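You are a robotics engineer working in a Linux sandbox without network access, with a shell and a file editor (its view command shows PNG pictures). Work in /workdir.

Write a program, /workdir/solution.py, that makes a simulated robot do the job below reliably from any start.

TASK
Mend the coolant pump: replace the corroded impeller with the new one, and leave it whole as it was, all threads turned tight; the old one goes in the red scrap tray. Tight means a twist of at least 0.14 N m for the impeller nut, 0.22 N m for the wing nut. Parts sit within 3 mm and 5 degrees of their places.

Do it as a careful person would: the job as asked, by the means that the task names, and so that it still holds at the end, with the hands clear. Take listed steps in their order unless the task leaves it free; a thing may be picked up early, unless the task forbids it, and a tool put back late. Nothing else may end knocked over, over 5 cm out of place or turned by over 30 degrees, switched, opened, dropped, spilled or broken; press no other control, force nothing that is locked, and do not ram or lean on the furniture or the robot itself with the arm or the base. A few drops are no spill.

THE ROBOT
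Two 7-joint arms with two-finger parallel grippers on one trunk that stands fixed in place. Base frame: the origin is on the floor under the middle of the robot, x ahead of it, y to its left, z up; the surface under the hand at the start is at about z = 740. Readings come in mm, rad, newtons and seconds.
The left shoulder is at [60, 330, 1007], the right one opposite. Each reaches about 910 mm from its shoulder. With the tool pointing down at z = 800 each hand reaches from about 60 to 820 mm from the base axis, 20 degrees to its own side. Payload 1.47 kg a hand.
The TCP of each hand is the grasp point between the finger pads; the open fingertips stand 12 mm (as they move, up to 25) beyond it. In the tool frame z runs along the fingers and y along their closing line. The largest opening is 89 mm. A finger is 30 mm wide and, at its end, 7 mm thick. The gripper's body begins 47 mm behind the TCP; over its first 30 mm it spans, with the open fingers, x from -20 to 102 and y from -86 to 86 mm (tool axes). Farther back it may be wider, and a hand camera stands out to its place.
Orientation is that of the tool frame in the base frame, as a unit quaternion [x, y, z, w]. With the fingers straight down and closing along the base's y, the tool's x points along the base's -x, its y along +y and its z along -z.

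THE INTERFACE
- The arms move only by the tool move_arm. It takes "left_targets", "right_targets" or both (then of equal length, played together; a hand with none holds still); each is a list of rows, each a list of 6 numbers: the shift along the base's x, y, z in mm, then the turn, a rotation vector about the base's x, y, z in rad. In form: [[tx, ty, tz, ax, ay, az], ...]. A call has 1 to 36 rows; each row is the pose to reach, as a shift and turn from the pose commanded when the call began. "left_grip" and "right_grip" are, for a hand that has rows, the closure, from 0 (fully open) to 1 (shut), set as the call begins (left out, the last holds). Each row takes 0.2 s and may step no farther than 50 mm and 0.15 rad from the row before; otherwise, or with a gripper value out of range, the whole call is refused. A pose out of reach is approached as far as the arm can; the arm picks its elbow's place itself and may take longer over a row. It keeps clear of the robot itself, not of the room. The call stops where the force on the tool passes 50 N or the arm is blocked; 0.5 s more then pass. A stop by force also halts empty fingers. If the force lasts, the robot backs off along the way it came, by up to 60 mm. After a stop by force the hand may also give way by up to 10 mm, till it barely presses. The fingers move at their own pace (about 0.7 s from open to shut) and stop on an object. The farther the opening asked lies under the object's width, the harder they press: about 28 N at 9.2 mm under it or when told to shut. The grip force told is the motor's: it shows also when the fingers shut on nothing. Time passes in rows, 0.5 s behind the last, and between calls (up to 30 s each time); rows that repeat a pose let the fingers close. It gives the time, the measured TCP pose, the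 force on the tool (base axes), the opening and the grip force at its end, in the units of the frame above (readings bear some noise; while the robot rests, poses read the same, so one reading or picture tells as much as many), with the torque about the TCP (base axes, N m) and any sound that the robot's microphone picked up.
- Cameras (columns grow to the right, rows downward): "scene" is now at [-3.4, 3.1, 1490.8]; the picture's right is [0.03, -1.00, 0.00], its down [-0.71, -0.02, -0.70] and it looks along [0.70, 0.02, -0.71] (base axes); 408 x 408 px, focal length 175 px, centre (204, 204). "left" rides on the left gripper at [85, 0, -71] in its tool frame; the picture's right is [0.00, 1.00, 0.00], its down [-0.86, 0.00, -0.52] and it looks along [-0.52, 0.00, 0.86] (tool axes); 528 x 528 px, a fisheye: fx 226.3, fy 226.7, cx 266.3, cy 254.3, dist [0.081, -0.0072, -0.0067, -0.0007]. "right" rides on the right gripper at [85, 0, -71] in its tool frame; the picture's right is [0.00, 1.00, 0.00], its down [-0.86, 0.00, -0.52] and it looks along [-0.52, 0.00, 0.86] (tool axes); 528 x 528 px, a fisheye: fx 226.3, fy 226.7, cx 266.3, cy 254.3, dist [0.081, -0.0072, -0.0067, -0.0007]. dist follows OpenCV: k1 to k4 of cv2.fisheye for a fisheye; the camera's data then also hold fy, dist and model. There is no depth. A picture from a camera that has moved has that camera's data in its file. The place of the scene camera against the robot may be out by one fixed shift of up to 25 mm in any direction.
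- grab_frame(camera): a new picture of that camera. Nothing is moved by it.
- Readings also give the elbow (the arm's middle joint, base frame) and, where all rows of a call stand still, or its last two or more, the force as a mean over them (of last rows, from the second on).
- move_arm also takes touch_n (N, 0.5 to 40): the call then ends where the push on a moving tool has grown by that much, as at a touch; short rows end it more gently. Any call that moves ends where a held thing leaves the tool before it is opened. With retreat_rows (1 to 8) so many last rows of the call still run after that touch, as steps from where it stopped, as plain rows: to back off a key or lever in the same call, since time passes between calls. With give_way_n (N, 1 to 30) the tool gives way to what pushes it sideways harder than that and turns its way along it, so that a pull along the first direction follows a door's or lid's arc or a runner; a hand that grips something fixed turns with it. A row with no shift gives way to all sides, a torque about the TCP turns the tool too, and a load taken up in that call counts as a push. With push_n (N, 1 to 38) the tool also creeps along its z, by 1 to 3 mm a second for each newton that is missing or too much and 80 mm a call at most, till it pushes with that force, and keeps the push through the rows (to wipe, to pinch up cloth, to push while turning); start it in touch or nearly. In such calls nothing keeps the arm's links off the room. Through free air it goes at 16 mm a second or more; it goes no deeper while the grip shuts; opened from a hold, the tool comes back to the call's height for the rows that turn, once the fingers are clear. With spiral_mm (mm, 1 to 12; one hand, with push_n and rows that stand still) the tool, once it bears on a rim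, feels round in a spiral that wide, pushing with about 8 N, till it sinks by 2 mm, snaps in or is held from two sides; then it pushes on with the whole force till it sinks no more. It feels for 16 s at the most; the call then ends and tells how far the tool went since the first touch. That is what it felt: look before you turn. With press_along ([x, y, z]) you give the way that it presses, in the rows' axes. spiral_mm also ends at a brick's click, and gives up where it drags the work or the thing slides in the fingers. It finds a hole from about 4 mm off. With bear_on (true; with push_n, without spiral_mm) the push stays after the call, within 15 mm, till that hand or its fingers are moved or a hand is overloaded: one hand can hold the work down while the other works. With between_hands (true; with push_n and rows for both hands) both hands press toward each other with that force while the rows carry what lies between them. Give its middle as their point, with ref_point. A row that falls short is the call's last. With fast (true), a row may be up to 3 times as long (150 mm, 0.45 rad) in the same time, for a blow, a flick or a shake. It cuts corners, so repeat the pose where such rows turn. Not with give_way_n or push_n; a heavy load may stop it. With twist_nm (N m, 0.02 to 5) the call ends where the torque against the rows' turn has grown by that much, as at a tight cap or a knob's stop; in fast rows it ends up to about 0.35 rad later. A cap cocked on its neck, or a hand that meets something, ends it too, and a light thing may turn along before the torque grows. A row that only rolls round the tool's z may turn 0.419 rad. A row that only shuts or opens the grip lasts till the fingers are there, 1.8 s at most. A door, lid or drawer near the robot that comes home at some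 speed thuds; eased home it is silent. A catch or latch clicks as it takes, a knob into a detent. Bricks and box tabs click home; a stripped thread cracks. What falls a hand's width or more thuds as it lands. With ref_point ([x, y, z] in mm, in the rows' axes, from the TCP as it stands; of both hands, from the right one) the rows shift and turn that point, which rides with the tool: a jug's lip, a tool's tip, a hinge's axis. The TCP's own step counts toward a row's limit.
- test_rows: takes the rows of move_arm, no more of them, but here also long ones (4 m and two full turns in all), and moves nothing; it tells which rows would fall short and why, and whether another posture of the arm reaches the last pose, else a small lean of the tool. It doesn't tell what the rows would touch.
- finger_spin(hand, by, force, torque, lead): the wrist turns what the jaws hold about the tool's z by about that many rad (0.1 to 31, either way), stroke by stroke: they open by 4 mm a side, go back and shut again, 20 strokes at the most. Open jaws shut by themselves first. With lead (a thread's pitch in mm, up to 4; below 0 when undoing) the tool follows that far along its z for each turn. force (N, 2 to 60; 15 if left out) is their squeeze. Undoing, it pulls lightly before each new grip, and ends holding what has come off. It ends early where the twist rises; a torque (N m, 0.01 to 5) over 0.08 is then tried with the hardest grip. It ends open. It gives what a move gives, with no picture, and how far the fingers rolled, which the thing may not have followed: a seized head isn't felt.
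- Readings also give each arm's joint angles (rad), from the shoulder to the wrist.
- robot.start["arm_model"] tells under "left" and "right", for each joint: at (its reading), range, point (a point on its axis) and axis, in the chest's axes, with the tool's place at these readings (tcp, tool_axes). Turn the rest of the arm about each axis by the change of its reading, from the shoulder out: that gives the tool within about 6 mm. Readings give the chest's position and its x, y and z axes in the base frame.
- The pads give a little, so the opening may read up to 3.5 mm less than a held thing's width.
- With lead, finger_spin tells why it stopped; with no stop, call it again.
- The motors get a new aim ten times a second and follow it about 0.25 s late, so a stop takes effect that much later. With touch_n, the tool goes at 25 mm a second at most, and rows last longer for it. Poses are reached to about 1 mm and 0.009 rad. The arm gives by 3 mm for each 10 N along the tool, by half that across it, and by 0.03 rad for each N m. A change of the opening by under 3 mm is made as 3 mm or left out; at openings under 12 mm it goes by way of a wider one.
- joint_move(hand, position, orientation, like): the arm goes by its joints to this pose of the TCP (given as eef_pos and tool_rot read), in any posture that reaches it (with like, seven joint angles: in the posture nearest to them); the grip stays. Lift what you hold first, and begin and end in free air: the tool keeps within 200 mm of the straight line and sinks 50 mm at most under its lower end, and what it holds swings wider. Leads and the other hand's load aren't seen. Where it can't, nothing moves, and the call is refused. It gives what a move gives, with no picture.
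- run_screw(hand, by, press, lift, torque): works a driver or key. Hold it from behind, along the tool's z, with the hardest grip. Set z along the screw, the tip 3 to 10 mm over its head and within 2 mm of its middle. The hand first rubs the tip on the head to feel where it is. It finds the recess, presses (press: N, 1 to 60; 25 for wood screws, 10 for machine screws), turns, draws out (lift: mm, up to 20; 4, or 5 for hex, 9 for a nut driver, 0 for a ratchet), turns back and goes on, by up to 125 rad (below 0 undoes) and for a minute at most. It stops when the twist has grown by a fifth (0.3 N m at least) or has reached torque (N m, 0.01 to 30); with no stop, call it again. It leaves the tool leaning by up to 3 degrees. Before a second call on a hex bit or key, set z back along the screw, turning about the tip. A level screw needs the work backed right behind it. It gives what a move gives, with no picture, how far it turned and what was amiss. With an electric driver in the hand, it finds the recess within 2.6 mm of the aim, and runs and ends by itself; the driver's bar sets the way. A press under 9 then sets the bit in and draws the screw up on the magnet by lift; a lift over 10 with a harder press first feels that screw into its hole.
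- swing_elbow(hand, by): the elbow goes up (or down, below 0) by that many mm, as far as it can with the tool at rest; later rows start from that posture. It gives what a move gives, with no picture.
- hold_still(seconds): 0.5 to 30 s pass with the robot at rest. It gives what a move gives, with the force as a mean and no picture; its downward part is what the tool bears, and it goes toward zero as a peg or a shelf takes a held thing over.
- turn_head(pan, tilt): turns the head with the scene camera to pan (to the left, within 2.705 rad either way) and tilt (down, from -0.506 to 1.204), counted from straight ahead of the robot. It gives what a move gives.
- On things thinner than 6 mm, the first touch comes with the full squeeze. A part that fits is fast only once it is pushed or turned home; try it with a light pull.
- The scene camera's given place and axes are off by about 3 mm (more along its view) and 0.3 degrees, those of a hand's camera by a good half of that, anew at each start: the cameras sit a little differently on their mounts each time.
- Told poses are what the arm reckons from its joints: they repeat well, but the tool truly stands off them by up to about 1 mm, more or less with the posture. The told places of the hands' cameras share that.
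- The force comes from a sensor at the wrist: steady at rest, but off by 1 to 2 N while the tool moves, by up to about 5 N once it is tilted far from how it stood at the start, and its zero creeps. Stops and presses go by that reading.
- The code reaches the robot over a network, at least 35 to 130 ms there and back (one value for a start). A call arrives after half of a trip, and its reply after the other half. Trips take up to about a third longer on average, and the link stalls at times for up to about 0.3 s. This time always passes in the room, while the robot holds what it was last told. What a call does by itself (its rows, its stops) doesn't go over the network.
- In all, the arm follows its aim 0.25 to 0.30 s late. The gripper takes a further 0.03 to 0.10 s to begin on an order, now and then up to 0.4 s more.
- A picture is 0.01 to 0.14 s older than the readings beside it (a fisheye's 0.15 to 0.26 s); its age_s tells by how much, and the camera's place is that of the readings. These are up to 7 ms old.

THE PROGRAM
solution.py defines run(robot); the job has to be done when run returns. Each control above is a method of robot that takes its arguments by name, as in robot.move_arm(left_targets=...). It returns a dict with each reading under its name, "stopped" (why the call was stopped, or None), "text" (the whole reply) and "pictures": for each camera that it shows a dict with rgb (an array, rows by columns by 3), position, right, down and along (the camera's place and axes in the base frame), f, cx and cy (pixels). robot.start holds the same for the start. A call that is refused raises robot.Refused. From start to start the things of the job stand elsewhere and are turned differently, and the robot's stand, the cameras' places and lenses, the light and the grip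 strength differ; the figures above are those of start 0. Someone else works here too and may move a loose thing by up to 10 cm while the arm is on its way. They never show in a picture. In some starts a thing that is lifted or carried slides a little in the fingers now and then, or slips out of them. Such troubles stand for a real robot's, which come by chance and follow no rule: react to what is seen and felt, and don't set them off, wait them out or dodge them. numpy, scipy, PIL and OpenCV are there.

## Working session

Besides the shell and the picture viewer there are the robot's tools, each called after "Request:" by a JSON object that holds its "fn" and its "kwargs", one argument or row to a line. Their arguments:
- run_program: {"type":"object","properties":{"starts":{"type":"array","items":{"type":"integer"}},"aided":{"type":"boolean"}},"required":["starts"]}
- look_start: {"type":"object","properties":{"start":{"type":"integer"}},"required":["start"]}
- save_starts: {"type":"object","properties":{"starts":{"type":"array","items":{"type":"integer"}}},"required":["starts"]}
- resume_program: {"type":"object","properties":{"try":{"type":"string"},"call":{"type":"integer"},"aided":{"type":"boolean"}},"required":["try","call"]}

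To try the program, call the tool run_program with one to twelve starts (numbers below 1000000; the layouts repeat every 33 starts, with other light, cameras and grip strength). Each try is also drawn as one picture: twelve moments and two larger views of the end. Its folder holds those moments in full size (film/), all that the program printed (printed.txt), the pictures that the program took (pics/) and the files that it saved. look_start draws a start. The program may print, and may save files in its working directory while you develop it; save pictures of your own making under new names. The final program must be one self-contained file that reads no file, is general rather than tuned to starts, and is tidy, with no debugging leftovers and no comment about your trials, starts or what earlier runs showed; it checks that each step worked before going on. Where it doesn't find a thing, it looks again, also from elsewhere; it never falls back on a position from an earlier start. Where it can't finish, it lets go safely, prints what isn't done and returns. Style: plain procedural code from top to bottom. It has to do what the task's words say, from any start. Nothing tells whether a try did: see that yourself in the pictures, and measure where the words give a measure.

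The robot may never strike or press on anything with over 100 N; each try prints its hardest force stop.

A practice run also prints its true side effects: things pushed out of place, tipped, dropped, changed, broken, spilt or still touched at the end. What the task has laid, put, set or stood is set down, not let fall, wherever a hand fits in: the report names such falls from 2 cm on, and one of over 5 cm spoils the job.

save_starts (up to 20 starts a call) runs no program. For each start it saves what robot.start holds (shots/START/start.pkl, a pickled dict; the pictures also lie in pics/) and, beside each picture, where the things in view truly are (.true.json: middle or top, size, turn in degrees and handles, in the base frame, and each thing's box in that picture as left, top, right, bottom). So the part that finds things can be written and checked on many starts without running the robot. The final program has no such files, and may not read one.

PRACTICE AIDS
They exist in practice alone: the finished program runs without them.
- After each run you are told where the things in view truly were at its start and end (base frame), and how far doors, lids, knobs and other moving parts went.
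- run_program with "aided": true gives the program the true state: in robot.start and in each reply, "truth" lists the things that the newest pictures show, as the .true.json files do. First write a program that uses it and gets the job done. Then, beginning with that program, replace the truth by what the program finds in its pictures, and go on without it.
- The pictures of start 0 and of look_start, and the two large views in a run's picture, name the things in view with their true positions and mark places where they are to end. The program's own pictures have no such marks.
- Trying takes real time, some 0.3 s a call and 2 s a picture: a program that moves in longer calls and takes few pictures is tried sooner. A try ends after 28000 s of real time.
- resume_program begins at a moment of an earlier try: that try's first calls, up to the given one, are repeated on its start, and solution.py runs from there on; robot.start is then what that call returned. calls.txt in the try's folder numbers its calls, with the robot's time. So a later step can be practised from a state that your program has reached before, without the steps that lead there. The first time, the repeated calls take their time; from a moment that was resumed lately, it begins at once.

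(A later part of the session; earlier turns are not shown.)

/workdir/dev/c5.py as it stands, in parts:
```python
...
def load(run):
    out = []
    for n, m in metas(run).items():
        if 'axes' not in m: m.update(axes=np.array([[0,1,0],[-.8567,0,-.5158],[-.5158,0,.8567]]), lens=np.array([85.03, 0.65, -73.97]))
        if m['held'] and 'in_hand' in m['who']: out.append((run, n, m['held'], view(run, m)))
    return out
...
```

Request:
{"fn": "run_program", "kwargs": {
  "starts": [454,455,456,457,458,459,460,461,462,463,464,465],
  "aided": false
}}

```text
start 454: the program ran to its end; ended at 891 s after 523 calls; force stops 0; side effects: none; picture: runs/059_start454/film.png
truly, at the start (base frame, mm): new impeller middle [610.0, 201.0, 753.0], turned -157.0 degrees; pump cover middle [635.0, 100.0, 837.0], turned -90.0 degrees; wing nut middle [635.0, 160.0, 836.0], turned -90.0 degrees; wing nut middle [635.0, 40.0, 836.0], turned -90.0 degrees; red scrap tray top [720.0, 330.0, 744.0], turned -90.0 degrees
truly, at the end (base frame, mm): pump cover middle [635.0, 100.0, 837.0], turned -90.0 degrees; impeller nut middle [635.0, 100.0, 837.0], turned 171.0 degrees; wing nut middle [635.0, 160.0, 836.0], turned 90.0 degrees; wing nut middle [635.0, 40.0, 836.0], turned 104.0 degrees; corroded impeller middle [724.0, 334.0, 757.0], turned -93.0 degrees; red scrap tray top [720.0, 330.0, 744.0], turned -90.0 degrees
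The pump is mended and the corroded impeller lies in the scrap tray.

start 455: the program ran to its end; ended at 974 s after 582 calls; force stops 0; side effects: none; picture: runs/059_start455/film.png
truly, at the start (base frame, mm): new impeller middle [737.0, -19.0, 753.0], turned 29.0 degrees; pump cover middle [635.0, -100.0, 837.0], turned -90.0 degrees; wing nut middle [635.0, -40.0, 836.0], turned -90.0 degrees; wing nut middle [635.0, -160.0, 836.0], turned -90.0 degrees; red scrap tray top [720.0, 130.0, 744.0], turned -90.0 degrees
truly, at the end (base frame, mm): pump cover middle [635.0, -100.0, 837.0], turned -90.0 degrees; impeller nut middle [635.0, -100.0, 837.0], turned 165.0 degrees; wing nut middle [635.0, -40.0, 836.0], turned 98.0 degrees; wing nut middle [635.0, -160.0, 836.0], turned -83.0 degrees; corroded impeller middle [719.0, 132.0, 757.0], turned 42.0 degrees; red scrap tray top [720.0, 130.0, 744.0], turned -90.0 degrees
The pump is mended and the corroded impeller lies in the scrap tray.

start 456: the program ran to its end; ended at 1026 s after 640 calls; force stops 0; side effects: none; picture: runs/059_start456/film.png
truly, at the start (base frame, mm): new impeller middle [625.0, -176.0, 753.0], turned -65.0 degrees; pump cover middle [635.0, 100.0, 837.0], turned -90.0 degrees; wing nut middle [635.0, 160.0, 836.0], turned -90.0 degrees; wing nut middle [635.0, 40.0, 836.0], turned -90.0 degrees; red scrap tray top [625.0, 250.0, 744.0], turned -4.0 degrees; scrap tray middle [625.0, 250.0, 752.0], turned -4.0 degrees
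truly, at the end (base frame, mm): pump cover middle [635.0, 100.0, 837.0], turned -90.0 degrees; impeller nut middle [635.0, 100.0, 837.0], turned -179.0 degrees; wing nut middle [635.0, 160.0, 836.0], turned 95.0 degrees; wing nut middle [635.0, 40.0, 836.0], turned 114.0 degrees; corroded impeller middle [627.0, 252.0, 757.0], turned 38.0 degrees; red scrap tray top [625.0, 250.0, 744.0], turned -5.0 degrees; scrap tray middle [625.0, 250.0, 752.0], turned -5.0 degrees
The second wing nut slipped out of the fingers.
The second wing nut slipped out of the fingers.
The pump is mended and the corroded impeller lies in the scrap tray.

start 457: the program ran to its end; ended at 964 s after 559 calls; force stops 0; side effects: none; picture: runs/059_start457/film.png
truly, at the start (base frame, mm): new impeller middle [674.0, 0.0, 753.0], turned 177.0 degrees; pump cover middle [585.0, -50.0, 837.0], turned -90.0 degrees; wing nut middle [585.0, 10.0, 836.0], turned -90.0 degrees; wing nut middle [585.0, -110.0, 836.0], turned -90.0 degrees; red scrap tray top [670.0, 180.0, 744.0], turned -90.0 degrees
truly, at the end (base frame, mm): pump cover middle [586.0, -50.0, 837.0], turned -90.0 degrees; impeller nut middle [585.0, -50.0, 837.0], turned 167.0 degrees; wing nut middle [585.0, 10.0, 836.0], turned -74.0 degrees; wing nut middle [585.0, -110.0, 836.0], turned 105.0 degrees; corroded impeller middle [673.0, 182.0, 757.0], turned -127.0 degrees; red scrap tray top [670.0, 180.0, 744.0], turned -90.0 degrees
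The pump is mended and the corroded impeller lies in the scrap tray.

start 458: the program ran to its end; ended at 898 s after 508 calls; force stops 0; side effects: none; picture: runs/059_start458/film.png
truly, at the start (base frame, mm): new impeller middle [670.0, -5.0, 753.0], turned -136.0 degrees; pump cover middle [585.0, 100.0, 837.0], turned -90.0 degrees; impeller nut middle [585.0, 100.0, 837.0], turned -90.0 degrees; wing nut middle [585.0, 160.0, 836.0], turned -90.0 degrees; wing nut middle [585.0, 40.0, 836.0], turned -90.0 degrees; red scrap tray top [670.0, 330.0, 744.0], turned -90.0 degrees; scrap tray middle [670.0, 330.0, 752.0], turned -90.0 degrees
truly, at the end (base frame, mm): pump cover middle [586.0, 100.0, 837.0], turned -90.0 degrees; impeller nut middle [585.0, 100.0, 837.0], turned -177.0 degrees; wing nut middle [585.0, 160.0, 836.0], turned 98.0 degrees; wing nut middle [585.0, 40.0, 836.0], turned 103.0 degrees; corroded impeller middle [670.0, 331.0, 757.0], turned -95.0 degrees; red scrap tray top [670.0, 330.0, 744.0], turned -90.0 degrees; scrap tray middle [670.0, 330.0, 752.0], turned -90.0 degrees
The pump is mended and the corroded impeller lies in the scrap tray.

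start 459: the program ran to its end; ended at 881 s after 512 calls; force stops 0; side effects: none; picture: runs/059_start459/film.png
truly, at the start (base frame, mm): new impeller middle [677.0, 103.0, 753.0], turned -166.0 degrees; pump cover middle [585.0, 50.0, 837.0], turned -90.0 degrees; wing nut middle [585.0, 110.0, 836.0], turned -90.0 degrees; wing nut middle [585.0, -10.0, 836.0], turned -90.0 degrees; red scrap tray top [670.0, 280.0, 744.0], turned -90.0 degrees
truly, at the end (base frame, mm): pump cover middle [585.0, 50.0, 837.0], turned -90.0 degrees; impeller nut middle [585.0, 50.0, 837.0], turned 179.0 degrees; wing nut middle [585.0, 110.0, 836.0], turned 100.0 degrees; wing nut middle [585.0, -10.0, 836.0], turned 104.0 degrees; corroded impeller middle [675.0, 280.0, 757.0], turned -87.0 degrees; red scrap tray top [670.0, 280.0, 744.0], turned -90.0 degrees
The pump is mended and the corroded impeller lies in the scrap tray.

start 460: the program ran to its end; ended at 911 s after 537 calls; force stops 0; side effects: none; picture: runs/059_start460/film.png
truly, at the start (base frame, mm): new impeller middle [745.0, -231.0, 753.0], turned -11.0 degrees; pump cover middle [635.0, 50.0, 837.0], turned -90.0 degrees; wing nut middle [635.0, 110.0, 836.0], turned -90.0 degrees; wing nut middle [635.0, -10.0, 836.0], turned -90.0 degrees; red scrap tray top [720.0, 280.0, 744.0], turned -90.0 degrees
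truly, at the end (base frame, mm): pump cover middle [635.0, 50.0, 837.0], turned -90.0 degrees; impeller nut middle [635.0, 50.0, 837.0], turned -180.0 degrees; wing nut middle [635.0, 110.0, 836.0], turned 90.0 degrees; wing nut middle [635.0, -10.0, 836.0], turned 97.0 degrees; corroded impeller middle [721.0, 281.0, 757.0], turned -94.0 degrees; red scrap tray top [720.0, 280.0, 744.0], turned -90.0 degrees
The pump is mended and the corroded impeller lies in the scrap tray.

start 461: the program ran to its end; ended at 934 s after 557 calls; force stops 0; side effects: none; picture: runs/059_start461/film.png
truly, at the start (base frame, mm): new impeller middle [560.0, -133.0, 753.0], turned -114.0 degrees; pump cover middle [585.0, 0.0, 837.0], turned -90.0 degrees; impeller nut middle [585.0, 0.0, 837.0], turned -90.0 degrees; wing nut middle [585.0, 60.0, 836.0], turned -90.0 degrees; wing nut middle [585.0, -60.0, 836.0], turned -90.0 degrees; red scrap tray top [559.0, 150.0, 744.0], turned 91.0 degrees; scrap tray middle [559.0, 150.0, 752.0], turned 91.0 degrees
truly, at the end (base frame, mm): pump cover middle [586.0, 0.0, 837.0], turned -90.0 degrees; impeller nut middle [585.0, 0.0, 837.0], turned 165.0 degrees; wing nut middle [585.0, 60.0, 836.0], turned 19.0 degrees; wing nut middle [585.0, -60.0, 836.0], turned 104.0 degrees; corroded impeller middle [560.0, 152.0, 757.0], turned 48.0 degrees; red scrap tray top [559.0, 150.0, 744.0], turned 91.0 degrees; scrap tray middle [559.0, 150.0, 752.0], turned 91.0 degrees
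The pump is mended and the corroded impeller lies in the scrap tray.

start 462: the program ran to its end; ended at 1013 s after 576 calls; force stops 0; side effects: none; picture: runs/059_start462/film.png
truly, at the start (base frame, mm): new impeller middle [598.0, -156.0, 753.0], turned -14.0 degrees; pump cover middle [685.0, -100.0, 837.0], turned -90.0 degrees; wing nut middle [685.0, -40.0, 836.0], turned -90.0 degrees; wing nut middle [685.0, -160.0, 836.0], turned -90.0 degrees; red scrap tray top [676.0, 54.0, 744.0], turned -49.0 degrees; scrap tray middle [676.0, 54.0, 752.0], turned -49.0 degrees
truly, at the end (base frame, mm): new impeller middle [685.0, -100.0, 818.0], turned -100.0 degrees; pump cover middle [685.0, -99.0, 837.0], turned -90.0 degrees; wing nut middle [685.0, -160.0, 836.0], turned 97.0 degrees; corroded impeller middle [678.0, 53.0, 757.0], turned -63.0 degrees; red scrap tray top [676.0, 54.0, 744.0], turned -49.0 degrees
The corroded impeller slipped out of the fingers.
The pump is mended and the corroded impeller lies in the scrap tray.

start 463: the program ran to its end; ended at 953 s after 557 calls; force stops 0; side effects: none; picture: runs/059_start463/film.png
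truly, at the start (base frame, mm): new impeller middle [680.0, -156.0, 753.0], turned -177.0 degrees; pump cover middle [585.0, 50.0, 837.0], turned -90.0 degrees; wing nut middle [585.0, 110.0, 836.0], turned -90.0 degrees; wing nut middle [585.0, -10.0, 836.0], turned -90.0 degrees; red scrap tray top [583.0, 196.0, 744.0], turned 159.0 degrees; scrap tray middle [583.0, 196.0, 752.0], turned 159.0 degrees
truly, at the end (base frame, mm): pump cover middle [586.0, 50.0, 837.0], turned -90.0 degrees; impeller nut middle [585.0, 50.0, 837.0], turned 170.0 degrees; wing nut middle [585.0, 110.0, 836.0], turned 97.0 degrees; wing nut middle [585.0, -10.0, 836.0], turned 97.0 degrees; corroded impeller middle [579.0, 195.0, 757.0], turned 39.0 degrees; red scrap tray top [583.0, 196.0, 744.0], turned 159.0 degrees; scrap tray middle [583.0, 196.0, 752.0], turned 159.0 degrees
The pump is mended and the corroded impeller lies in the scrap tray.

start 464: the program ran to its end; ended at 868 s after 519 calls; force stops 0; side effects: none; picture: runs/059_start464/film.png
truly, at the start (base frame, mm): new impeller middle [632.0, -209.0, 753.0], turned -175.0 degrees; pump cover middle [585.0, -100.0, 837.0], turned -90.0 degrees; impeller nut middle [585.0, -100.0, 837.0], turned -90.0 degrees; wing nut middle [585.0, -40.0, 836.0], turned -90.0 degrees; wing nut middle [585.0, -160.0, 836.0], turned -90.0 degrees; red scrap tray top [565.0, 54.0, 744.0], turned -50.0 degrees; scrap tray middle [565.0, 54.0, 752.0], turned -50.0 degrees
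truly, at the end (base frame, mm): new impeller middle [585.0, -100.0, 818.0], turned 173.0 degrees; pump cover middle [586.0, -100.0, 837.0], turned -90.0 degrees; impeller nut middle [585.0, -100.0, 837.0], turned 112.0 degrees; wing nut middle [585.0, -40.0, 836.0], turned 94.0 degrees; wing nut middle [585.0, -160.0, 836.0], turned 102.0 degrees; corroded impeller middle [564.0, 58.0, 757.0], turned 36.0 degrees; red scrap tray top [565.0, 54.0, 744.0], turned -50.0 degrees
The pump is mended and the corroded impeller lies in the scrap tray.

start 465: the program ran to its end; ended at 982 s after 555 calls; force stops 0; side effects: none; picture: runs/059_start465/film.png
truly, at the start (base frame, mm): new impeller middle [652.0, -196.0, 753.0], turned -87.0 degrees; pump cover middle [635.0, 0.0, 837.0], turned -90.0 degrees; wing nut middle [635.0, 60.0, 836.0], turned -90.0 degrees; wing nut middle [635.0, -60.0, 836.0], turned -90.0 degrees; red scrap tray top [603.0, 155.0, 744.0], turned 70.0 degrees; scrap tray middle [603.0, 155.0, 752.0], turned 70.0 degrees
truly, at the end (base frame, mm): pump cover middle [635.0, 0.0, 837.0], turned -90.0 degrees; impeller nut middle [635.0, 0.0, 837.0], turned 174.0 degrees; wing nut middle [635.0, 60.0, 836.0], turned 97.0 degrees; wing nut middle [635.0, -60.0, 836.0], turned 99.0 degrees; corroded impeller middle [606.0, 160.0, 757.0], turned 43.0 degrees; red scrap tray top [603.0, 155.0, 744.0], turned 70.0 degrees
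The new impeller slipped out of the fingers.
The pump is mended and the corroded impeller lies in the scrap tray.
```

```bash
cd /workdir && python3 - <<'E'
from PIL import Image, ImageDraw
import glob, json
ds=sorted(glob.glob('runs/059_start*'))
W=Image.new('RGB',(4*320,3*220))
for i,d in enumerate(ds):
    fs=sorted(glob.glob(d+'/pics/*.png'),key=lambda f:int(f.split('/')[-1].split('_')[0]))
    f=[f for f in fs if abs(json.load(open(f[:-4]+'.json'))['position'][2]-971)<6][-1]
    im=Image.open(f).convert('RGB').crop((106,100,426,320))
    ImageDraw.Draw(im).text((4,4),d[-3:]+' '+f.split('/')[-1],fill=(255,255,0))
    W.paste(im,(i%4*320,i//4*220))
W.save('tmp/final.png')
E
cmp solution.py runs/059_start462/solution.py && echo "solution.py is the tested file"
```

```text
solution.py is the tested file
```

View /workdir/tmp/final.png

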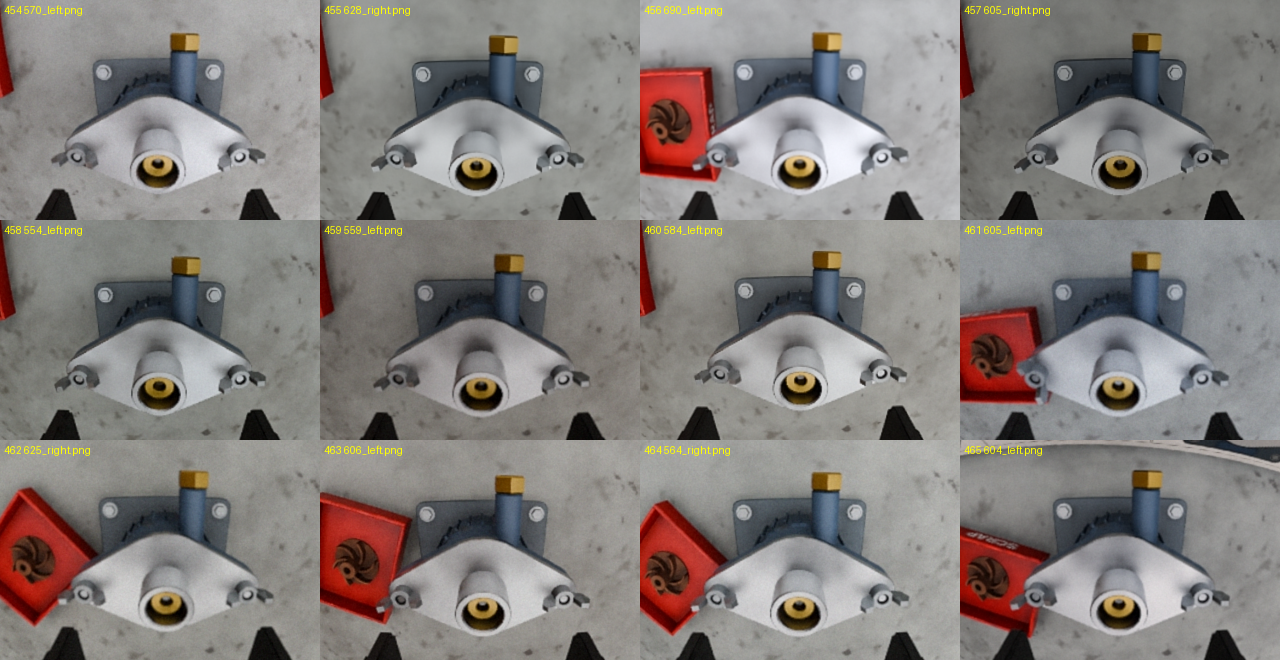

